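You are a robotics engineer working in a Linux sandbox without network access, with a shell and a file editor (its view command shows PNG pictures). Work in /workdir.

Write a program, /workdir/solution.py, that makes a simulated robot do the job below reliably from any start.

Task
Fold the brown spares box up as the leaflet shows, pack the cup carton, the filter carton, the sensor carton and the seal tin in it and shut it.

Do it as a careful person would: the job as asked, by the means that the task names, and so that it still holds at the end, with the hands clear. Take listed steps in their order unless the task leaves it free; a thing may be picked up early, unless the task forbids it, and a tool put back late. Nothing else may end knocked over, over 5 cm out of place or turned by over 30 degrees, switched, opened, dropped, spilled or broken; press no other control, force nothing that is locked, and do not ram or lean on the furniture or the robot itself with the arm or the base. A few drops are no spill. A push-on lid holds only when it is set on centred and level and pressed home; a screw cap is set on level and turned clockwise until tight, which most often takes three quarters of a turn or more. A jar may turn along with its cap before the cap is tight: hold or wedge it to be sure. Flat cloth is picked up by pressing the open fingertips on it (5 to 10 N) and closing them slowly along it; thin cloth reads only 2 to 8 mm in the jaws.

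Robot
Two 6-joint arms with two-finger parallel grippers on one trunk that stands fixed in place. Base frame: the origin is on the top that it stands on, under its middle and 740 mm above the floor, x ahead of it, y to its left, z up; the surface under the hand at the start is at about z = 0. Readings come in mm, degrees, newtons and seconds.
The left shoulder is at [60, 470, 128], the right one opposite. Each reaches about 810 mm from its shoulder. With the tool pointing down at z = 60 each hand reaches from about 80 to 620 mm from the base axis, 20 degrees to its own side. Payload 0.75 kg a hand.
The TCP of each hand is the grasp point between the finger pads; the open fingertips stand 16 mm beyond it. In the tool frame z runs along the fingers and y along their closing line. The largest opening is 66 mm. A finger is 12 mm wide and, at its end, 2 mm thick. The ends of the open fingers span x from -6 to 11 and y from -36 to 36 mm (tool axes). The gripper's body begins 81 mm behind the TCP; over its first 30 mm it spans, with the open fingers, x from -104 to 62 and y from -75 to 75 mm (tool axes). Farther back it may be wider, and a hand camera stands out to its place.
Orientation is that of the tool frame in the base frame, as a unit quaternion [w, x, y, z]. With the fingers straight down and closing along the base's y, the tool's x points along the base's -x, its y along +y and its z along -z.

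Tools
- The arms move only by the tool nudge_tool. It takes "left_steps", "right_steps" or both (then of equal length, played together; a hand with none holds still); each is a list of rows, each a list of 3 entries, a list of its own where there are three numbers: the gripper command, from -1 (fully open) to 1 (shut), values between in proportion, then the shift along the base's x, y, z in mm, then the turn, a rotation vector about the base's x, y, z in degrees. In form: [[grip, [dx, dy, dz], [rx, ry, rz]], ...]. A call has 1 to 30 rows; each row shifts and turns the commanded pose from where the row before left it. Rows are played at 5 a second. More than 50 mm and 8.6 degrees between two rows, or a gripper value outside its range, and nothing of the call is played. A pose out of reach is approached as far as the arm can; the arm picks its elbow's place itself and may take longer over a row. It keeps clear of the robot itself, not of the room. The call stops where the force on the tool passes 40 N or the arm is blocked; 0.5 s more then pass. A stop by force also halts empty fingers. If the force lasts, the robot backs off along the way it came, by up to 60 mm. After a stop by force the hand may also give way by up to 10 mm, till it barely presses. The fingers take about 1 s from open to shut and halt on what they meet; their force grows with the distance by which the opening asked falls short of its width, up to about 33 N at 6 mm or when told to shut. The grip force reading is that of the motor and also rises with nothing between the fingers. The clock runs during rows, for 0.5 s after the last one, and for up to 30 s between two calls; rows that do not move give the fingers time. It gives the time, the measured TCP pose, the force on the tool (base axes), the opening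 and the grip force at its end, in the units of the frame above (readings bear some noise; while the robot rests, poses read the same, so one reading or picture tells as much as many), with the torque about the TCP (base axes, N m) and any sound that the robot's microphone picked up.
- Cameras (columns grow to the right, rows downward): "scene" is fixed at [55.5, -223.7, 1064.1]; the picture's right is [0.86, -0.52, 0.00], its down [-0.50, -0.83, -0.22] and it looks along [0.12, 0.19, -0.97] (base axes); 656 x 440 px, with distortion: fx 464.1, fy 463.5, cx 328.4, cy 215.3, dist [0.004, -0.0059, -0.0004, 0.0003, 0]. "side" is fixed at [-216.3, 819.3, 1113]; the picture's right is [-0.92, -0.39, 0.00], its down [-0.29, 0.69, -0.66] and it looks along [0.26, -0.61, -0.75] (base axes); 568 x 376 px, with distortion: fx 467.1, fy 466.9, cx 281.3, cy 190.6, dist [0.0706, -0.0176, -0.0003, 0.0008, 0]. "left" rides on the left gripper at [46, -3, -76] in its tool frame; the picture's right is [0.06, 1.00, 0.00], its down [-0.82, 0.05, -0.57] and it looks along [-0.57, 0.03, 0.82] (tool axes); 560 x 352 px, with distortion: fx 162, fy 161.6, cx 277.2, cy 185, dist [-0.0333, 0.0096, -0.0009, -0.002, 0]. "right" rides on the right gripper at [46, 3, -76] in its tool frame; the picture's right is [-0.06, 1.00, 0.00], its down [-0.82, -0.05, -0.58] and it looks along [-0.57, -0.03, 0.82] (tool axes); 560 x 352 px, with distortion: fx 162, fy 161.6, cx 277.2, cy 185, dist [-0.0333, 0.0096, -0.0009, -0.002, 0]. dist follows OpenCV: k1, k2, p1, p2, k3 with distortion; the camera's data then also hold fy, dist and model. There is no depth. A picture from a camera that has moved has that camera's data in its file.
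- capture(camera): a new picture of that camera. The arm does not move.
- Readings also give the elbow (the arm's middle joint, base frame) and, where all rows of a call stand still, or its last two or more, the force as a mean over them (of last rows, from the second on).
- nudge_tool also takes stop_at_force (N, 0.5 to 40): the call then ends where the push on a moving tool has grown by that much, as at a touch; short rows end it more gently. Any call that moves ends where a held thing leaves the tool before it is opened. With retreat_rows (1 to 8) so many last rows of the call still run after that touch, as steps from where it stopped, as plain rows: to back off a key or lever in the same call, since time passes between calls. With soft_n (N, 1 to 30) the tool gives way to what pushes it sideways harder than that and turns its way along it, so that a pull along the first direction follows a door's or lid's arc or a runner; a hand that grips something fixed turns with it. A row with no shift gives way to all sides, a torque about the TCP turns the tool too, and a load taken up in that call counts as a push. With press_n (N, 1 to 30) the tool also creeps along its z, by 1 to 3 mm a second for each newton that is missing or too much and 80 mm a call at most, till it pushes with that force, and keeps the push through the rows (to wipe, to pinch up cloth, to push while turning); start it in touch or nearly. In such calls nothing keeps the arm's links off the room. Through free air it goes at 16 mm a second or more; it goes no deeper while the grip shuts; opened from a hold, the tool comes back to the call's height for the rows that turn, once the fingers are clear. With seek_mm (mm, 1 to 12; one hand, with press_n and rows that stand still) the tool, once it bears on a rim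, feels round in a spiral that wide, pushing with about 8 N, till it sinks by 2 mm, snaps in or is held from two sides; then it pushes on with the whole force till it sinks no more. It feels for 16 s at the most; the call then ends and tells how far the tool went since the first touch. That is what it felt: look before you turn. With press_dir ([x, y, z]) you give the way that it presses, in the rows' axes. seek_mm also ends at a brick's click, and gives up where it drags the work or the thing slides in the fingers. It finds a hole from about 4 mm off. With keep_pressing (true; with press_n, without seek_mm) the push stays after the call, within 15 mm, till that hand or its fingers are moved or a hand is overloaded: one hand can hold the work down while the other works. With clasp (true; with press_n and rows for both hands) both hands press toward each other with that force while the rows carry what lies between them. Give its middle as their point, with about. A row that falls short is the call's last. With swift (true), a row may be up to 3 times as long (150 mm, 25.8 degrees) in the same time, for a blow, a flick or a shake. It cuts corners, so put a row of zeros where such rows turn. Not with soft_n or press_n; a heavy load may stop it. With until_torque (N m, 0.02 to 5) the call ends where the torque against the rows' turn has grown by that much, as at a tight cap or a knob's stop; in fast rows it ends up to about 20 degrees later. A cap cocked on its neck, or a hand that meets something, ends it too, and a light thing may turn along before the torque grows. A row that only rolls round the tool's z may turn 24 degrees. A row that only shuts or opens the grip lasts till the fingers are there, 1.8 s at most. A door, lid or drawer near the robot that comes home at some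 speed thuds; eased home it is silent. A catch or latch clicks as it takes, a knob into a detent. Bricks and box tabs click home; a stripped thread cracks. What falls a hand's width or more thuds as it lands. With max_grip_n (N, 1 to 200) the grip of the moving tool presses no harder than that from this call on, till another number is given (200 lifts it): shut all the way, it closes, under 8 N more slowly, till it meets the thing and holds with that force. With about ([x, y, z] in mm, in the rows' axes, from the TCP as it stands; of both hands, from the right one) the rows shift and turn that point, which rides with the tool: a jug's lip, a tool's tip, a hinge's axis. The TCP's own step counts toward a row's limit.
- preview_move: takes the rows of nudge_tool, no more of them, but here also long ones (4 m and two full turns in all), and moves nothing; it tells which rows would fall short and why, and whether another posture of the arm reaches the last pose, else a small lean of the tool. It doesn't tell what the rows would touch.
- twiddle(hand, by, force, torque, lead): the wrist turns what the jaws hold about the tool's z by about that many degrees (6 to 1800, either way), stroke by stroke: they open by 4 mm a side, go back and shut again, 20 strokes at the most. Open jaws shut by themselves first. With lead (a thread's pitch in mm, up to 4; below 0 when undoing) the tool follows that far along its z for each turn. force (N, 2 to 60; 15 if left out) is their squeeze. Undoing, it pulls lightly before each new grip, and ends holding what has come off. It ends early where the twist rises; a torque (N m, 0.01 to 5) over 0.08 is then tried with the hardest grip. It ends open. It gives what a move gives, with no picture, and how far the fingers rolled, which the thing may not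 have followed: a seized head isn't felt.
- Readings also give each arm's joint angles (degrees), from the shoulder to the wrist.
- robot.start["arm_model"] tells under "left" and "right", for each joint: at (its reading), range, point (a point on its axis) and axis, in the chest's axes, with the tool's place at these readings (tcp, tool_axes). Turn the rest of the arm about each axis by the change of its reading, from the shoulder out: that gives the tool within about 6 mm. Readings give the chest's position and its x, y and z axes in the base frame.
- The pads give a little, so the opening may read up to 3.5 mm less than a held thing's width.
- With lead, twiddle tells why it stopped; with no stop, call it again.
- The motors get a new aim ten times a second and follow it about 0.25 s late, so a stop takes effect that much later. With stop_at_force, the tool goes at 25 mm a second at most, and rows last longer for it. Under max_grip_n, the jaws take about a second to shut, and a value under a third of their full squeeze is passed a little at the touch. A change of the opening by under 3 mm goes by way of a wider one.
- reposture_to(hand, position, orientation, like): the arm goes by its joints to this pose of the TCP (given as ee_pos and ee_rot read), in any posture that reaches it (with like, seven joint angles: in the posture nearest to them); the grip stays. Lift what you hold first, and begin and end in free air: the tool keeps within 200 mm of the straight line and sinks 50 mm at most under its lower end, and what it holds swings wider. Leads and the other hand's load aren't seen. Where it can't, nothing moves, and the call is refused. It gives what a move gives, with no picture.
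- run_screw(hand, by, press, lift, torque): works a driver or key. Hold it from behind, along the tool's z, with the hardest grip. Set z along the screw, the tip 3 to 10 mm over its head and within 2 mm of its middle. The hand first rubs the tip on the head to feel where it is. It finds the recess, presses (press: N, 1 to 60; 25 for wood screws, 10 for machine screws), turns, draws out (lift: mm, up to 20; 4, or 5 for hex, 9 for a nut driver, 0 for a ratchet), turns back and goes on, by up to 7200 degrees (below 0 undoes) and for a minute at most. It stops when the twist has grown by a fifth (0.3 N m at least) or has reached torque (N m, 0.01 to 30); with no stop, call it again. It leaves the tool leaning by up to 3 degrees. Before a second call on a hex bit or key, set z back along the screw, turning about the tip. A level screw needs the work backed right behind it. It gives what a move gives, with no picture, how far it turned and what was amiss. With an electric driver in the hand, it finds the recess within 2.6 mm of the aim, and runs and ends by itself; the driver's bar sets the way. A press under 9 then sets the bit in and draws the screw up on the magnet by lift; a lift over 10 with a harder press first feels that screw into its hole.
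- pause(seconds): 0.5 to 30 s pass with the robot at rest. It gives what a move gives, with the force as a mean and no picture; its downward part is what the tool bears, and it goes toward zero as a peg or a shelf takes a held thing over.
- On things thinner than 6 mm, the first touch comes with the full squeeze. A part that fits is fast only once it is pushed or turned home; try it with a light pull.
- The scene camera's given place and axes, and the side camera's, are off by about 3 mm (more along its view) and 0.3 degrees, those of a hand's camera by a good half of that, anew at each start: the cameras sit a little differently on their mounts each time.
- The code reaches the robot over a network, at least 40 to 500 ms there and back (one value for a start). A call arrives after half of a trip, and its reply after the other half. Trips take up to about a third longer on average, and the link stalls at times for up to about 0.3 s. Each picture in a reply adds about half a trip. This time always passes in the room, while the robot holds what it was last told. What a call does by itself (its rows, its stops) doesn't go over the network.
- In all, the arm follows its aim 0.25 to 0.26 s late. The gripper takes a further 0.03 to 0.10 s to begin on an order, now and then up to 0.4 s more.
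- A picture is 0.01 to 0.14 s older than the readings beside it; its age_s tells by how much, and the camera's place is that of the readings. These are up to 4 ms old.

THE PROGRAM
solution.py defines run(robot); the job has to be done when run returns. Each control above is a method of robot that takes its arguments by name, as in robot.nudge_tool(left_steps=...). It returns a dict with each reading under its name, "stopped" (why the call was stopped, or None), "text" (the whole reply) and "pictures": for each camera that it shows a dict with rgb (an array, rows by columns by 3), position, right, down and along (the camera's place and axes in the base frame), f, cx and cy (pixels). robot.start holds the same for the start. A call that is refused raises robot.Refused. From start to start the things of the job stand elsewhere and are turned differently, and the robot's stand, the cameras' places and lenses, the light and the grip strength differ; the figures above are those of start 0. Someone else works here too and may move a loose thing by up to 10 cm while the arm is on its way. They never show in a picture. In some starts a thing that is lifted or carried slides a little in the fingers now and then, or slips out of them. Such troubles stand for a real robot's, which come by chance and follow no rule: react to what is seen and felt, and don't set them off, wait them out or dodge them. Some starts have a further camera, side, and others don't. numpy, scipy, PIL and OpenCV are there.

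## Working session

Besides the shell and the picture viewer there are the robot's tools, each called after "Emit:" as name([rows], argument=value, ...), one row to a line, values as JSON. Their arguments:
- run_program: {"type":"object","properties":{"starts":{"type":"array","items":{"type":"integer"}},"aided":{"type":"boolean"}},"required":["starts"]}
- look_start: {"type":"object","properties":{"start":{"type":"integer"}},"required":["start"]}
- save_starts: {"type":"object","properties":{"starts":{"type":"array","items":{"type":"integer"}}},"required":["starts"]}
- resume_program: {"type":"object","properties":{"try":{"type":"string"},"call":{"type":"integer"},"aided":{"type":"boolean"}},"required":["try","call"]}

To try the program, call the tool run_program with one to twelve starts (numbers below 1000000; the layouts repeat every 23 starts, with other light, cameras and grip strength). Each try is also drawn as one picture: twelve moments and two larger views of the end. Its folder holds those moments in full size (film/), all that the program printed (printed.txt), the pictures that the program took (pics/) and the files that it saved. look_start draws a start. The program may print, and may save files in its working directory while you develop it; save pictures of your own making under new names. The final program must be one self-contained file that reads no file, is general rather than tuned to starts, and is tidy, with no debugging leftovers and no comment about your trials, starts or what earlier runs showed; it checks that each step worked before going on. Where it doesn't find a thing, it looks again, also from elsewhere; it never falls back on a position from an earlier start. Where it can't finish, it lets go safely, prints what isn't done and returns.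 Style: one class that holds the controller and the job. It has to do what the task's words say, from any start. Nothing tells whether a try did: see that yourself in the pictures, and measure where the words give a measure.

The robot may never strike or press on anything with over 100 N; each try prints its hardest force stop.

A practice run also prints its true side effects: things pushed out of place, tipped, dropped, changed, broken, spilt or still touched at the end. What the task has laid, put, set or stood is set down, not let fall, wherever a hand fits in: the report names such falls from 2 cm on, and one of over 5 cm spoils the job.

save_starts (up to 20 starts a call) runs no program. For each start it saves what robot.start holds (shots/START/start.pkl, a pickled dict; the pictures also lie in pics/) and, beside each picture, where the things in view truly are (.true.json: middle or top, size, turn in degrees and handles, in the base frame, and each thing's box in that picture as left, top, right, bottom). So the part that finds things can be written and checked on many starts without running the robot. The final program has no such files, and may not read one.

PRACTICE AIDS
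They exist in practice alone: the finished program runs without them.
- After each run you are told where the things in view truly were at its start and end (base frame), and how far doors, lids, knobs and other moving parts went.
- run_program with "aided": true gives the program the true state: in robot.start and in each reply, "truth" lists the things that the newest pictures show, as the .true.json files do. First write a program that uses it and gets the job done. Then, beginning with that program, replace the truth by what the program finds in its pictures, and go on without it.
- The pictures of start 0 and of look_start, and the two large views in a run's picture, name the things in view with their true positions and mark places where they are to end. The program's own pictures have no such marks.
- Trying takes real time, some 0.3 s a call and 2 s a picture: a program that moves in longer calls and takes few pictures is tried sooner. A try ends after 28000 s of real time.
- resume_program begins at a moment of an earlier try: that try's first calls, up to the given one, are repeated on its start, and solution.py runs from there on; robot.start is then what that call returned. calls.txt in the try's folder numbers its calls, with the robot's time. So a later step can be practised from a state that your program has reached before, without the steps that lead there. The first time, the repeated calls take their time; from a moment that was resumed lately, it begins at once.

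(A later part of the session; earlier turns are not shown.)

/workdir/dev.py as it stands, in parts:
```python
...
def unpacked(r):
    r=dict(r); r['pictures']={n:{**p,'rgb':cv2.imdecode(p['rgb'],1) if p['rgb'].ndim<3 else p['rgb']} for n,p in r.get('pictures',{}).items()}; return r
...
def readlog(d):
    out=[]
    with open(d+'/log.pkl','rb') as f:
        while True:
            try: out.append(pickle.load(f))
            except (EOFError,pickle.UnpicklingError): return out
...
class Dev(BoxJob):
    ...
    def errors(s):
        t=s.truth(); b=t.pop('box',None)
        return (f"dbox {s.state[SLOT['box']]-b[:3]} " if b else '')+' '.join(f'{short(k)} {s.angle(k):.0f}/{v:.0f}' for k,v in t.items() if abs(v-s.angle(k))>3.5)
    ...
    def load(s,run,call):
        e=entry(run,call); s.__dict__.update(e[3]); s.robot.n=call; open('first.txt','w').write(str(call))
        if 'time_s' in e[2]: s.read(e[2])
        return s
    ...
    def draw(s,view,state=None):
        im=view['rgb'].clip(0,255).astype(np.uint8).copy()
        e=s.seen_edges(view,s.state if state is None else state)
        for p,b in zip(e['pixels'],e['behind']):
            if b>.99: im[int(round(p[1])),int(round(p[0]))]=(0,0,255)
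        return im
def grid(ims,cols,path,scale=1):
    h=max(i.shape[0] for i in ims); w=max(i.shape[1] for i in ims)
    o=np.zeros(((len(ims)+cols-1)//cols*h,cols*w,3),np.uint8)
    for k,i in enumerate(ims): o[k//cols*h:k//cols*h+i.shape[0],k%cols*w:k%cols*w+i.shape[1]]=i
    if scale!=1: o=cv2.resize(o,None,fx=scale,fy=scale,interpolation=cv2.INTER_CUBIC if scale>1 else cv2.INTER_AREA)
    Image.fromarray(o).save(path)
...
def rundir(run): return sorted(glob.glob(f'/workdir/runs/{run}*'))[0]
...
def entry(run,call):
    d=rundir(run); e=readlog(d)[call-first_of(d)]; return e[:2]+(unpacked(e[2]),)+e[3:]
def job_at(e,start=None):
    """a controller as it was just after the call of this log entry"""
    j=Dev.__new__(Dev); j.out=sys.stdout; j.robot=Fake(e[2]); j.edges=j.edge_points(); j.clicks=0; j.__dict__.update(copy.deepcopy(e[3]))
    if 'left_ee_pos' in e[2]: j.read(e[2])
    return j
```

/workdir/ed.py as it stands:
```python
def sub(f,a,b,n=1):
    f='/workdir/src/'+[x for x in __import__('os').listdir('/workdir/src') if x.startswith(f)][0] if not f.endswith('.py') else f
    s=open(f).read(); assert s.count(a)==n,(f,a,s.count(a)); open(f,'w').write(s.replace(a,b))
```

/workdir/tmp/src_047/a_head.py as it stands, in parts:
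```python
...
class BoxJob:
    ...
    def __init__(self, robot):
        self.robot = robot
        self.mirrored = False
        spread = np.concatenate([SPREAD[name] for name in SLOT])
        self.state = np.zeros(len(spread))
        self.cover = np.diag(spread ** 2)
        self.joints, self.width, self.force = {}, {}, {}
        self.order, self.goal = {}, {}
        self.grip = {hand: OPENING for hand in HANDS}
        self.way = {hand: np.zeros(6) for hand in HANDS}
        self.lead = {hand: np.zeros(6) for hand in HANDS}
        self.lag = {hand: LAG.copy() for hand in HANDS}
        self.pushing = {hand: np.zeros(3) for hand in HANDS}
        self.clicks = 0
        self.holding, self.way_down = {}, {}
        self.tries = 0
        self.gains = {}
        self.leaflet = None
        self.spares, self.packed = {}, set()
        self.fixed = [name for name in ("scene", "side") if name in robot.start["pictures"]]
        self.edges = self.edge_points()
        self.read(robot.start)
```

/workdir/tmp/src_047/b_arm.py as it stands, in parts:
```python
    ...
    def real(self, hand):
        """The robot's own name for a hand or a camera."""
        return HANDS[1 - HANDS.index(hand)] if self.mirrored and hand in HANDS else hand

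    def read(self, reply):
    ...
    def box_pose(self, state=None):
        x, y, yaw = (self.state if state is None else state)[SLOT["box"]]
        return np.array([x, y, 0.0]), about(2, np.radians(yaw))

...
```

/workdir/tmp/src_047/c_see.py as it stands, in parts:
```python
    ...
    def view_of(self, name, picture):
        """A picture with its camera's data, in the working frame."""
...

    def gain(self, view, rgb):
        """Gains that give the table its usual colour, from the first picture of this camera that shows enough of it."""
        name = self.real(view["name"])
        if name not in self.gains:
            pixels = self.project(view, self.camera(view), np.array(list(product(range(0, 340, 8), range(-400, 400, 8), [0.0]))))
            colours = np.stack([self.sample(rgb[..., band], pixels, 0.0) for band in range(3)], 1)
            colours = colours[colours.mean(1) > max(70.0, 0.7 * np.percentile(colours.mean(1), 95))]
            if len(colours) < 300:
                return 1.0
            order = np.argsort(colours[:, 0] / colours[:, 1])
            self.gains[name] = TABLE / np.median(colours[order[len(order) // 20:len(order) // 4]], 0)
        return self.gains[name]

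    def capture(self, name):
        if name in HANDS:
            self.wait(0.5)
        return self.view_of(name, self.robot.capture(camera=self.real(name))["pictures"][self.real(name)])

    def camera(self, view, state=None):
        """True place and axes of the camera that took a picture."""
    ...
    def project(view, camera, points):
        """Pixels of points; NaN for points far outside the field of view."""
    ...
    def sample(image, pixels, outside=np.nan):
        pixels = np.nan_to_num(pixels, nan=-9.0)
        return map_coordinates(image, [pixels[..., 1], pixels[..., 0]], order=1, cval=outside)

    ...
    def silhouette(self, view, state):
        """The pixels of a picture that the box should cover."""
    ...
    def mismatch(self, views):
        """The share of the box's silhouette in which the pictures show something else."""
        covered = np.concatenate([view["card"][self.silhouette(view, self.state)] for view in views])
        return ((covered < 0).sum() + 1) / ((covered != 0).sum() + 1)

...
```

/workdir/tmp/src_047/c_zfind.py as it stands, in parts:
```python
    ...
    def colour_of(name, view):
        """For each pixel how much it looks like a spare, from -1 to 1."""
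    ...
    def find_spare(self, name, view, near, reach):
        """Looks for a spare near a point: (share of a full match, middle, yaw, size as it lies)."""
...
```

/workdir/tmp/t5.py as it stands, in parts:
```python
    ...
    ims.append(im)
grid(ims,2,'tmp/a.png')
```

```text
truly, parts that move: brown spares box right lid wing turns from 90 (shut) to 0 (open) degrees: 0 at the start, -0.6 to 164.6 on the way, 95.7 at the end; brown spares box lid flap turns from 90 (shut) to 0 (open) degrees: 0 at the start, -14.2 to 124.8 on the way, 86.7 at the end; brown spares box right back ear turns from 90 (shut) to 0 (open) degrees: 0 at the start, -12.4 to 138.7 on the way, 89.4 at the end; brown spares box lid turns from 90 (shut) to 0 (open) degrees: 0 at the start, -0.2 to 93 on the way, 93 at the end; brown spares box back wall turns from 90 (shut) to 0 (open) degrees: -0 at the start, -1.2 to 90.5 on the way, 87.4 at the end; brown spares box inner wall turns from 90 (shut) to 0 (open) degrees: 0 at the start, 0 to 107.7 on the way, 97.4 at the end; brown spares box right side turns from 90 (shut) to 0 (open) degrees: 0 at the start, -0.1 to 140.5 on the way, 89.5 at the end; brown spares box left back ear turns from 90 (shut) to 0 (open) degrees: 0 at the start, -23.7 to 138.5 on the way, 89.5 at the end

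start 122: the program ran to its end; ended at 962 s after 458 calls; force stops 0; side effects: none; picture: runs/047_start122/film.png
truly, at the start (base frame, mm): brown spares box middle [187.0, -119.0, 2.0], turned -151.0 degrees; cup carton middle [55.0, 317.0, 15.0], turned -24.0 degrees; brown spares box inside top [187.0, -121.0, 3.0], turned -151.0 degrees; filter carton middle [133.0, 277.0, 14.0], turned -33.0 degrees; sensor carton middle [15.0, 242.0, 14.0], turned -31.0 degrees; seal tin middle [91.0, 200.0, 14.0], turned -28.0 degrees; brown spares box left front ear middle [245.0, 24.0, 2.0], turned to -0.0 degrees (shut 90.0, open 0.0); brown spares box left side middle [292.0, -61.0, 2.0], turned to 0.0 degrees (shut 90.0, open 0.0); brown spares box front wall middle [140.0, -35.0, 2.0], turned to -0.0 degrees (shut 90.0, open 0.0); brown spares box left back ear middle [338.0, -144.0, 2.0], turned to 0.0 degrees (shut 90.0, open 0.0); brown spares box wall top middle [127.0, -11.0, 2.0], turned to -0.0 degrees (shut 90.0, open 0.0); brown spares box inner wall middle [114.0, 12.0, 2.0], turned to -0.0 degrees (shut 90.0, open 0.0); brown spares box back wall middle [233.0, -203.0, 2.0], turned to -0.0 degrees (shut 90.0, open 0.0); brown spares box left lid wing middle [374.0, -232.0, 2.0], turned to 0.0 degrees (shut 90.0, open 0.0); brown spares box right front ear middle [34.0, -92.0, 2.0], turned to -0.0 degrees (shut 90.0, open 0.0); brown spares box right side middle [81.0, -178.0, 2.0], turned to 0.0 degrees (shut 90.0, open 0.0)
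truly, at the end (base frame, mm): brown spares box middle [192.0, 2.0, 2.0], turned 176.0 degrees; cup carton middle [230.0, -25.0, 14.0], turned -173.0 degrees; brown spares box inside top [192.0, 0.0, 3.0], turned 176.0 degrees; filter carton middle [133.0, 277.0, 14.0], turned -33.0 degrees; sensor carton middle [15.0, 242.0, 14.0], turned -31.0 degrees; seal tin middle [91.0, 200.0, 14.0], turned -28.0 degrees; brown spares box lid flap middle [177.0, -204.0, 132.0], turned to 58.9 degrees (shut 90.0, open 0.0); brown spares box left lid wing middle [272.0, -157.0, 82.0], turned to 94.1 degrees (shut 90.0, open 0.0); brown spares box lid middle [180.0, -161.0, 67.0], turned to 20.0 degrees (shut 90.0, open 0.0); brown spares box left back ear middle [257.0, -75.0, 26.0], turned to 81.1 degrees (shut 90.0, open 0.0); brown spares box left front ear middle [265.0, 65.0, 26.0], turned to 89.6 degrees (shut 90.0, open 0.0); brown spares box right lid wing middle [92.0, -144.0, 82.0], turned to 98.0 degrees (shut 90.0, open 0.0); brown spares box wall top middle [197.0, 71.0, 50.0], turned to 85.3 degrees (shut 90.0, open 0.0); brown spares box front wall middle [198.0, 74.0, 26.0], turned to 89.4 degrees (shut 90.0, open 0.0); brown spares box back wall middle [185.0, -91.0, 11.0], turned to 23.8 degrees (shut 90.0, open 0.0); brown spares box inner wall middle [197.0, 67.0, 27.0], turned to 93.8 degrees (shut 90.0, open 0.0)
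truly, parts that move: brown spares box left front ear turns from 90 (shut) to 0 (open) degrees: -0 at the start, -16.4 to 137.7 on the way, 89.6 at the end; brown spares box left side turns from 90 (shut) to 0 (open) degrees: 0 at the start, -0.1 to 142.2 on the way, 88.9 at the end; brown spares box front wall turns from 90 (shut) to 0 (open) degrees: -0 at the start, -1.2 to 90.8 on the way, 89.4 at the end; brown spares box left back ear turns from 90 (shut) to 0 (open) degrees: 0 at the start, -16.4 to 137.9 on the way, 81.1 at the end; brown spares box wall top turns from 90 (shut) to 0 (open) degrees: -0 at the start, -0.5 to 98.5 on the way, 85.3 at the end; brown spares box inner wall turns from 90 (shut) to 0 (open) degrees: -0 at the start, -0.4 to 108.6 on the way, 93.8 at the end; brown spares box back wall turns from 90 (shut) to 0 (open) degrees: -0 at the start, -1 to 83.8 on the way, 23.8 at the end; brown spares box left lid wing turns from 90 (shut) to 0 (open) degrees: 0 at the start, 0 to 162.6 on the way, 94.1 at the end
Stopped, because the cup carton is not to be seen. Not done: pack the cup carton; pack the filter carton; pack the sensor carton; pack the seal tin; shut the lid.

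start 123: the program ran to its end; ended at 122 s after 102 calls; force stops 0; side effects: none; picture: runs/047_start123/film.png
truly, at the start (base frame, mm): brown spares box middle [224.0, 94.0, 2.0], turned -9.0 degrees; cup carton middle [165.0, -276.0, 15.0], turned 93.0 degrees; brown spares box inside top [224.0, 95.0, 3.0], turned -9.0 degrees; filter carton middle [165.0, -189.0, 14.0], turned 84.0 degrees; sensor carton middle [250.0, -276.0, 14.0], turned 86.0 degrees; seal tin middle [252.0, -189.0, 14.0], turned 89.0 degrees; brown spares box right front ear middle [328.0, -22.0, 2.0], turned to -0.0 degrees (shut 90.0, open 0.0); brown spares box front wall middle [209.0, -1.0, 2.0], turned to -0.0 degrees (shut 90.0, open 0.0); brown spares box right side middle [343.0, 75.0, 2.0], turned to 0.0 degrees (shut 90.0, open 0.0); brown spares box wall top middle [205.0, -28.0, 2.0], turned to -0.0 degrees (shut 90.0, open 0.0); brown spares box inner wall middle [201.0, -55.0, 2.0], turned to 0.0 degrees (shut 90.0, open 0.0); leaflet middle [488.0, 87.0, 133.0], turned -91.0 degrees; spares tray middle [209.0, -233.0, 6.0], turned 89.0 degrees; brown spares box right back ear middle [358.0, 169.0, 2.0], turned to 0.0 degrees (shut 90.0, open 0.0); brown spares box back wall middle [239.0, 188.0, 2.0], turned to -0.0 degrees (shut 90.0, open 0.0); brown spares box left front ear middle [90.0, 16.0, 2.0], turned to -0.0 degrees (shut 90.0, open 0.0)
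truly, at the end (base frame, mm): brown spares box middle [224.0, 94.0, 2.0], turned -9.0 degrees; cup carton middle [165.0, -276.0, 15.0], turned 93.0 degrees; brown spares box inside top [224.0, 95.0, 3.0], turned -9.0 degrees; filter carton middle [165.0, -189.0, 14.0], turned 84.0 degrees; sensor carton middle [250.0, -276.0, 14.0], turned 86.0 degrees; seal tin middle [252.0, -189.0, 14.0], turned 89.0 degrees; brown spares box right lid wing middle [363.0, 263.0, 2.0], turned to 0.0 degrees (shut 90.0, open 0.0); brown spares box lid flap middle [267.0, 362.0, 2.0], turned to 0.0 degrees (shut 90.0, open 0.0); brown spares box lid middle [253.0, 277.0, 2.0], turned to 0.0 degrees (shut 90.0, open 0.0); brown spares box right back ear middle [358.0, 169.0, 2.0], turned to 0.0 degrees (shut 90.0, open 0.0); leaflet middle [488.0, 87.0, 133.0], turned -91.0 degrees; spares tray middle [209.0, -233.0, 6.0], turned 89.0 degrees; brown spares box back wall middle [239.0, 188.0, 2.0], turned to -0.0 degrees (shut 90.0, open 0.0); brown spares box left lid wing middle [145.0, 298.0, 2.0], turned to 0.0 degrees (shut 90.0, open 0.0); brown spares box right side middle [343.0, 75.0, 2.0], turned to 0.0 degrees (shut 90.0, open 0.0); brown spares box left back ear middle [120.0, 206.0, 2.0], turned to 0.0 degrees (shut 90.0, open 0.0)
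truly, parts that move: brown spares box right front ear turns from 90 (shut) to 0 (open) degrees: -0 at the start, -0 to -0 on the way, -0 at the end; brown spares box front wall turns from 90 (shut) to 0 (open) degrees: -0 at the start, -0 to -0 on the way, -0 at the end; brown spares box right side turns from 90 (shut) to 0 (open) degrees: 0 at the start, 0 to 0 on the way, 0 at the end; brown spares box wall top turns from 90 (shut) to 0 (open) degrees: -0 at the start, -0 to -0 on the way, -0 at the end; brown spares box inner wall turns from 90 (shut) to 0 (open) degrees: 0 at the start, 0 to 0 on the way, 0 at the end; brown spares box right back ear turns from 90 (shut) to 0 (open) degrees: 0 at the start, 0 to 0 on the way, 0 at the end; brown spares box back wall turns from 90 (shut) to 0 (open) degrees: -0 at the start, -0 to -0 on the way, -0 at the end; brown spares box left front ear turns from 90 (shut) to 0 (open) degrees: -0 at the start, -0 to -0 on the way, -0 at the end
Stopped, because the left hand's pictures do not suit the blank. Not done: calibrate a hand; calibrate a hand; fold a side up; fold a side up; fold a back ear in; fold a back ear in; fold a front ear in; fold a front ear in; fold and lock the front wall; raise the back wall; square the back wall; fold a wing in; fold a wing in; fold the flap; pack the cup carton; pack the filter carton; pack the sensor carton; pack the seal tin; shut the lid.
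```

```bash
cd /workdir; for d in runs/047_*; do echo == $d; grep "TROUBLE\|CRASH\|STOP.*force" $d/out.txt | cut -c1-130 | head -6; done; cat > tmp/a.py <<'E'
from dev import *
ims=[]
for run in ('047_start114','047_start123'):
    L=readlog(rundir(run)); got=0; views=[]
    for i,e in enumerate(L):
        if e[0]=='capture' and e[4][-2][0]=='calibrate' and e[4][-2][1]<10:
            e=e[:2]+(unpacked(e[2]),)+e[3:]; j=job_at(e); n=e[1]['camera']
            if (run[-3:],n) not in (('114','right'),('123','left')): continue
            v=j.view_of(n,e[2]['pictures'][n]); views.append(v)
            if len(views)==3: break
    j.fit(views,(30, 22, 15, 10, 6, 4, 3, 2)); print(run,j.gains,j.mismatch(views),j.errors())
    ims+=[j.draw(v) for v in views]+[np.repeat(((views[0]['card']+1)*127).astype(np.uint8)[...,None],3,2)]
grid(ims,4,'tmp/a.png',0.8)
E
python3 -c "import sys; sys.path.insert(0,'.'); exec(open('tmp/a.py').read())"
```

```text
== runs/047_start108
== runs/047_start112
== runs/047_start114
[30] TROUBLE the right hand's pictures do not suit the blank
[50] TROUBLE the right hand's pictures do not suit the blank
[70] TROUBLE the right hand's pictures do not suit the blank
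[90] TROUBLE the right hand's pictures do not suit the blank
[110] TROUBLE the right hand's pictures do not suit the blank
== runs/047_start115
== runs/047_start116
== runs/047_start117
[75] TROUBLE the finger did not find the slit beside the ear
== runs/047_start118
[105] TROUBLE the finger did not find the slit beside the ear
== runs/047_start119
== runs/047_start120
[37] STOP stopped in row 4 (right hand): the force on the tool passed its limit at 40 N (the readings are from after the [('bring_
[37] TROUBLE stopped in row 4 (right hand): the force on the tool passed its limit at 40 N (the readings are from after the stop);
== runs/047_start121
== runs/047_start122
[402] TROUBLE the cup carton is not to be seen
[415] TROUBLE the cup carton is not to be seen
[428] TROUBLE the cup carton is not to be seen
[441] TROUBLE the cup carton is not to be seen
[454] TROUBLE the cup carton is not to be seen
== runs/047_start123
[18] TROUBLE the left hand's pictures do not suit the blank
[38] TROUBLE the left hand's pictures do not suit the blank
[58] TROUBLE the left hand's pictures do not suit the blank
[78] TROUBLE the left hand's pictures do not suit the blank
[98] TROUBLE the left hand's pictures do not suit the blank
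047_start114 {'scene': array([1.3, 1.1, 1.1]), 'side': array([1.1, 1.1, 1.1]), 'left': array([0.9, 0.9, 0.9]), 'right': array([1. , 1.2, 1.2])} 0.6710400818852211 dbox [ 2.2 -1.6 -0. ] 
047_start123 {'scene': array([1. , 1.1, 1.2]), 'side': array([1.1, 1.2, 1.2]), 'left': array([1. , 1.3, 1.7])} 0.9998733331797978 dbox [ 4.6  0.6 -0.1] 
```

View /workdir/tmp/a.png

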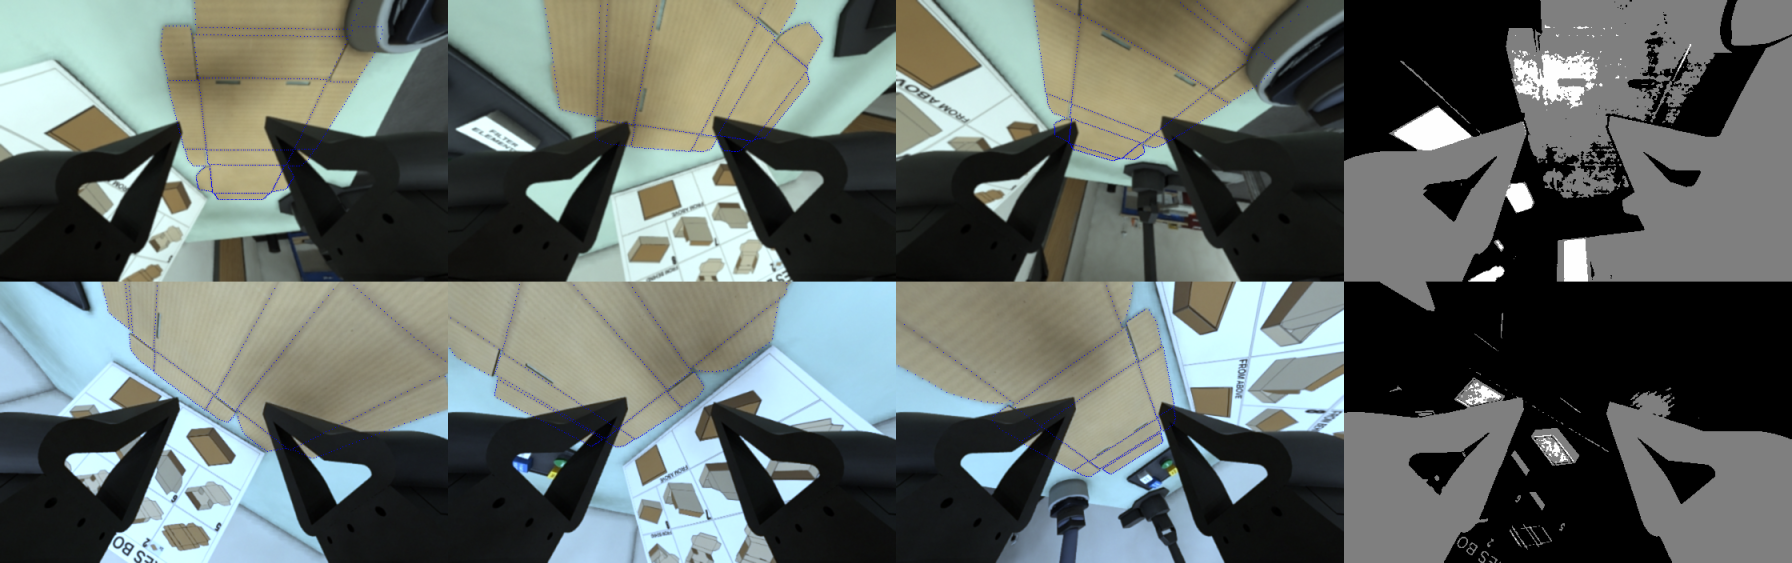

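```bash
cd /workdir; cat > tmp/a.py <<'E'
from dev import *
np.set_printoptions(precision=2)
G_=np.array(list(product(range(0, 340, 8), range(-400, 400, 8), [0.0])))
def samples(j,v):
    px=j.project(v,j.camera(v),G_); mask=cv2.dilate(j.silhouette(v,j.state).astype(np.uint8),np.ones((15,15)))
    c=np.stack([j.sample(v['rgb'][...,b]*(1-mask),px,0.) for b in range(3)],1)
    return c[c.mean(1)>60]
def ref(c):
    c=c[c.mean(1)>0.7*np.percentile(c.mean(1),95)]; o=np.argsort(c[:,0]/c[:,1]); return TABLE/np.median(c[o[len(o)//20:len(o)//4]],0),len(c)
for run in sorted(glob.glob('runs/04[67]_*')):
    L=readlog(run); out={}
    for i,e in enumerate(L[:32]):
        if e[0]=='capture' and e[4][-2][0]=='calibrate' and e[4][-2][1]<10:
            e=e[:2]+(unpacked(e[2]),)+e[3:]; j=job_at(e); n=e[1]['camera']; j.gains={n:1.0}
            v=j.view_of(j.real(n),e[2]['pictures'][n]); m=cv2.erode(j.silhouette(v,j.state).astype(np.uint8),np.ones((25,25)))>0
            card=v['rgb'][m&(v['light']>70)]
            out.setdefault(n,[]).append((samples(j,v),np.median(card,0)))
    line=run[-7:]
    for n,o in out.items():
        g,_=ref(np.vstack([s for s,_ in o[:3]])); g1,k=ref(o[0][0]); old=L[-1][3]['gains'][n]
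        card=o[0][1]*g
        line+=f" | old {(old/g)[[0,2]]/(old/g)[1]} new {(g1/g)[[0,2]]/(g1/g)[1]} {(g1/g)[1]:.2f} n{k} card {card[[0,2]]/card[1]} {card[1]:.0f}"
    print(line)
E
python3 -c "import sys; sys.path.insert(0,'.'); exec(open('tmp/a.py').read())"
```

```text
tart101 | old [1. 1.] new [1. 1.] 1.04 n366 card [1.25 0.72] 128 | old [0.99 0.99] new [1. 1.] 1.01 n226 card [1.26 0.72] 128
tart102 | old [0.98 1.  ] new [1.   1.01] 1.04 n230 card [1.24 0.72] 129 | old [1. 1.] new [1. 1.] 0.99 n337 card [1.24 0.71] 125
tart103 | old [0.99 0.98] new [1.   0.98] 0.88 n425 card [1.23 0.73] 145 | old [0.95 1.01] new [1.   0.99] 0.88 n267 card [1.23 0.73] 145
tart104 | old [0.99 0.99] new [1.   0.99] 0.94 n209 card [1.23 0.73] 140 | old [0.98 0.99] new [0.99 1.  ] 1.04 n418 card [1.2  0.74] 137
tart105 | old [1. 1.] new [1.01 1.  ] 1.02 n499 card [1.22 0.71] 140 | old [1. 1.] new [1.   1.01] 1.03 n252 card [1.22 0.7 ] 129
tart106 | old [0.99 0.99] new [1. 1.] 1.03 n510 card [1.23 0.74] 141 | old [0.97 1.  ] new [1.   0.99] 0.98 n164 card [1.23 0.73] 131
tart107 | old [1. 1.] new [1.   1.01] 0.99 n1127 card [1.27 0.7 ] 119 | old [0.99 1.  ] new [1. 1.] 0.91 n315 card [1.24 0.71] 144
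tart108 | old [0.99 0.99] new [1.   0.99] 1.11 n240 card [1.23 0.73] 124 | old [0.99 0.99] new [1. 1.] 1.00 n322 card [1.24 0.72] 137
tart109 | old [0.99 1.  ] new [1.   1.01] 1.03 n254 card [1.23 0.73] 134 | old [0.99 0.99] new [1.   1.01] 1.04 n351 card [1.24 0.72] 132
tart110 | old [1. 1.] new [1.   1.01] 1.15 n716 card [1.25 0.71] 116 | old [0.99 0.99] new [1. 1.] 1.00 n217 card [1.26 0.72] 118
tart111 | old [1.   0.99] new [1. 1.] 1.02 n850 card [1.22 0.73] 136 | old [0.98 0.97] new [0.99 0.99] 0.86 n156 card [1.23 0.73] 147
tart113 | old [1.   0.99] new [1.01 1.  ] 1.10 n313 card [1.24 0.73] 140 | old [0.99 1.  ] new [1. 1.] 0.98 n316 card [1.24 0.73] 129
tart108 | old [0.99 1.  ] new [1. 1.] 1.09 n240 card [1.24 0.73] 123 | old [0.99 0.98] new [1. 1.] 1.01 n329 card [1.24 0.73] 137
tart112 | old [1. 1.] new [1.   0.99] 1.05 n814 card [1.21 0.73] 134 | old [0.99 0.98] new [1.   0.99] 0.95 n251 card [1.22 0.73] 144
tart114 | old [1. 1.] new [1.   1.01] 1.09 n455 card [1.24 0.72] 130 | old [0.85 1.03] new [1. 1.] 0.94 n173 card [1.25 0.72] 128
tart115 | old [1. 1.] new [1. 1.] 0.98 n1000 card [1.24 0.71] 138 | old [0.99 0.98] new [1.   1.01] 1.01 n279 card [1.24 0.72] 124
tart116 | old [1. 1.] new [1. 1.] 1.01 n877 card [1.22 0.73] 125 | old [0.99 0.99] new [1. 1.] 1.00 n161 card [1.22 0.73] 158
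tart117 | old [0.99 1.  ] new [1. 1.] 1.01 n346 card [1.19 0.73] 143 | old [0.98 0.98] new [1.   0.98] 1.06 n190 card [1.21 0.73] 126
tart118 | old [1.   0.99] new [1. 1.] 0.97 n851 card [1.22 0.71] 130 | old [0.99 0.97] new [1.   0.98] 0.98 n238 card [1.22 0.71] 130
tart119 | old [1. 1.] new [1.   1.01] 1.01 n1043 card [1.24 0.7 ] 121 | old [1. 1.] new [1.   1.01] 0.89 n325 card [1.25 0.7 ] 129
tart120 | old [1. 1.] new [1. 1.] 0.96 n882 card [1.23 0.71] 127 | old [0.99 0.98] new [1.   0.98] 0.97 n264 card [1.24 0.71] 133
tart121 | old [1. 1.] new [1. 1.] 1.02 n917 card [1.26 0.72] 123 | old [1.   0.99] new [1. 1.] 0.93 n183 card [1.25 0.72] 139
tart122 | old [1. 1.] new [1. 1.] 0.98 n320 card [1.22 0.71] 132 | old [0.98 1.01] new [1.   0.99] 0.98 n184 card [1.23 0.7 ] 128Traceback (most recent call last):
  File "<string>", line 1, in <module>
    import sys; sys.path.insert(0,'.'); exec(open('tmp/a.py').read())
                                        ~~~~^^^^^^^^^^^^^^^^^^^^^^^^^
  File "<string>", line 13, in <module>
IndexError: list index out of range
```

```bash
cd /workdir; cat > tmp/e.py <<'E'
from ed import sub
s=open('src/c_see.py').read()
a=s.index('    def gain(self'); b=s.index('    def capture(self')
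s=s[:a]+'''    def gain(self, view, rgb):
        """Gains that give the table its usual colour, from the greenest of what a camera's first pictures show around the box."""
        name = self.real(view["name"])
        colours = self.colours.get(name, np.zeros((0, 3)))
        if len(colours) < 1500:
            pixels = self.project(view, self.camera(view), np.array(list(product(range(0, 340, 8), range(-400, 400, 8), [0.0]))))
            around = 1 - cv2.dilate(self.silhouette({**view, "light": rgb[..., 0]}, self.state).astype(np.uint8), np.ones((15, 15)))
            seen = np.stack([self.sample(rgb[..., band] * around, pixels, 0.0) for band in range(3)], 1)
            colours = self.colours[name] = np.vstack([colours, seen[seen.mean(1) > 70.0]])
        if len(colours) < 50:
            return 1.0
        colours = colours[colours.mean(1) > 0.7 * np.percentile(colours.mean(1), 95)]
        order = np.argsort(colours[:, 0] / colours[:, 1])
        return TABLE / np.median(colours[order[len(order) // 20:len(order) // 4]], 0)

'''+s[b:]
open('src/c_see.py','w').write(s)
sub('a_head','self.gains = {}','self.colours = {}')
E
python3 -c "import sys; sys.path.insert(0,'.'); exec(open('tmp/e.py').read())"
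cat >> dev.py <<'E'
def view_at(run,i,L=None):
    """controller and view for the capture at call i, with the white balance that the earlier pictures give"""
    L=L or readlog(rundir(run)); n=L[i][1]['camera']; colours={}
    for k in [k for k in range(1,i) if L[k][0]=='capture' and L[k][1]['camera']==n][:6]+[i]:
        e=L[k][:2]+(unpacked(L[k][2]),)+L[k][3:]; j=job_at(e); j.colours=j.__dict__.get('colours',colours); v=j.view_of(j.real(n),e[2]['pictures'][n])
    return j,v
E
cat > tmp/a.py <<'E'
from dev import *
ims=[]
L=readlog(rundir('047_start123'))
for i in [i for i in range(16) if L[i][0]=='capture' and L[i][1]['camera']=='left']:
    j,v=view_at('',i,L); print(i,len(j.colours['left']),j.mismatch([v])); 
ims.append(v['rgb'].clip(0,255).astype(np.uint8))
L=readlog(rundir('047_start122'))
for i in range(392,403):
    if L[i][0]=='capture':
        j,v=view_at('',i,L); o,Y=j.box_pose(); near=(o+Y@[42,25,0])[:2]
        print(i,v['name'],j.find_spare('cup carton',v,near,45.), j.state[SLOT['box']])
        if i>396: ims+=[v['rgb'].clip(0,255).astype(np.uint8),np.repeat(((j.colour_of('cup carton',v)+1)*127).astype(np.uint8)[...,None],3,2)]
grid(ims,4,'tmp/a.png',0.75)
E
python3 -c "import sys; sys.path.insert(0,'.'); exec(open('tmp/a.py').read())"
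```

```text
9 123 0.0238954422779513
12 391 0.04318063958513397
15 1431 0.029296910147744246
398 right (0.19039958715438843, array([228.3,  28.1]), np.int64(-6)) [191.2   0.1   4.1]
401 scene (0.3824881911277771, array([225.3,  29.1]), np.int64(0)) [191.2   0.1   4.1]
402 side (0.2915780246257782, array([212.3,  21.1]), np.int64(68)) [191.2   0.1   4.1]
```

View /workdir/tmp/a.png

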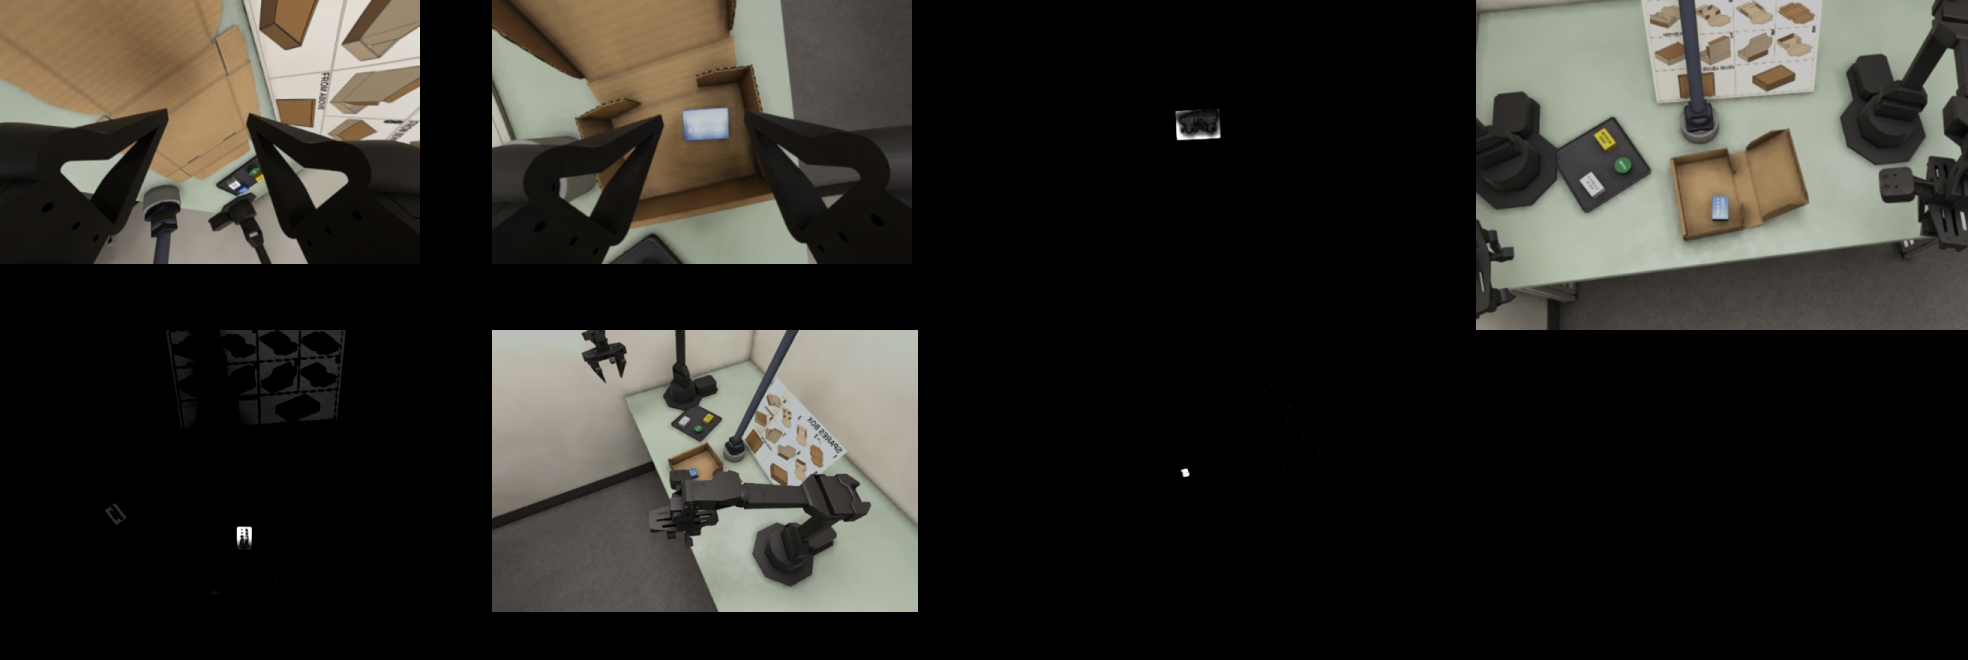

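```bash
cd /workdir; cat > tmp/a.py <<'E'
from dev import *
D=[]
for run in sorted(glob.glob('runs/04[67]_*')):
    L=readlog(run); last=None
    for i,e in enumerate(L):
        if e[0]=='capture' and len(e[4])>1 and e[4][-2][0] in ('spot_spare',) and e[4][-2][1]==3 or e[0]=='capture' and e[1]['camera']=='scene' and e[4][0][0] in('pack','shut','begin') and (e[4][0],len(e[3]['packed']))!=last and (last:=(e[4][0],len(e[3]['packed']))):
            j,v=view_at('',i,L)
            T={t['name']:np.array(t['centre'])*[1,-1 if j.mirrored else 1,1] for t in e[2].get('truth',[]) if t['name'] in SPARES}
            if v['name'] in HANDS: T={k:t for k,t in T.items() if k==[n for n in SPARES if n not in j.packed][0]}
            else: T={k:t for k,t in T.items() if e[4][0][0]=='begin' or k in j.packed and e[4][0][0]=='shut' and e[4][0][1]<19}
            v={k:(x.astype(np.float16) if k in('rgb','light','red','green') else x) for k,x in v.items() if k not in('card','brown')}
            if T: D.append((run[5:],i,j.state,v,T))
pickle.dump(D,open('tmp/spares.pkl','wb')); print(len(D))
E
python3 -c "import sys; sys.path.insert(0,'.'); exec(open('tmp/a.py').read())"
cat > tmp/sp.py <<'E'
from dev import *
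D=pickle.load(open('tmp/spares.pkl','rb')); j=job_at(entry('047_start122',398)); R={}; ims=[]
for run,i,st,v,T in D:
    j.state=st; v={k:(x.astype(np.float32) if getattr(x,'dtype',0)==np.float16 else x) for k,x in v.items()}
    for k,t in T.items():
        s,m,y=j.find_spare(k,v,t[:2],45.)
        p=j.project(v,j.camera(v),np.array([*m,24.])).astype(int); r=50 if v['name'] in HANDS else 22
        crop=cv2.resize(np.pad(v['rgb'],((60,60),(60,60),(0,0)))[p[1]+60-r:p[1]+60+r,p[0]+60-r:p[0]+60+r].clip(0,255).astype(np.uint8),(130,130)) if 0<p[1]<v['rgb'].shape[0] else np.zeros((130,130,3),np.uint8)
        R.setdefault((k,v['name']),[]).append((round(s,2),run[:3]+run[-4:],i,round(np.linalg.norm(m-t[:2])),crop))
for k,r in sorted(R.items()):
    r.sort(key=lambda x:x[0]); print(k,len(r),'median',r[len(r)//2][0],'worst err',max(x[3] for x in r),[x[:4] for x in r[:4]]); ims+=[x[4] for x in r[:6]]
grid(ims,12,'tmp/a.png')
E
python3 -c "import sys; sys.path.insert(0,'.'); exec(open('tmp/sp.py').read())"
```

```text
189
('cup carton', 'right') 43 median 0.74 worst err 9 [(0.19, '047t122', 398, 3), (0.43, '046t102', 352, 2), (0.46, '047t119', 410, 1), (0.48, '046t113', 436, 9)]
('cup carton', 'scene') 37 median 0.86 worst err 13 [(0.23, '046t105', 554, 3), (0.34, '046t111', 453, 3), (0.41, '046t108', 459, 1), (0.5, '046t108', 516, 2)]
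('filter carton', 'right') 37 median 0.73 worst err 10 [(0.5, '047t115', 445, 4), (0.53, '046t104', 421, 7), (0.57, '046t103', 436, 4), (0.58, '047t118', 470, 3)]
('filter carton', 'scene') 37 median 0.86 worst err 12 [(0.59, '046t102', 417, 9), (0.61, '046t104', 464, 7), (0.76, '046t104', 5, 5), (0.76, '046t113', 502, 7)]
('seal tin', 'right') 36 median 0.71 worst err 11 [(0.39, '046t102', 410, 4), (0.41, '046t113', 495, 7), (0.51, '046t107', 448, 5), (0.54, '047t118', 511, 1)]
('seal tin', 'scene') 37 median 0.75 worst err 12 [(0.58, '046t102', 417, 4), (0.63, '046t103', 476, 6), (0.63, '046t107', 455, 11), (0.65, '046t109', 464, 5)]
('sensor carton', 'right') 36 median 0.91 worst err 9 [(0.6, '046t102', 392, 4), (0.63, '046t113', 477, 9), (0.73, '047t121', 456, 7), (0.77, '047t116', 484, 9)]
('sensor carton', 'scene') 37 median 0.88 worst err 13 [(0.29, '046t105', 554, 3), (0.52, '046t108', 516, 1), (0.52, '046t108', 559, 2), (0.52, '046t108', 589, 1)]
```

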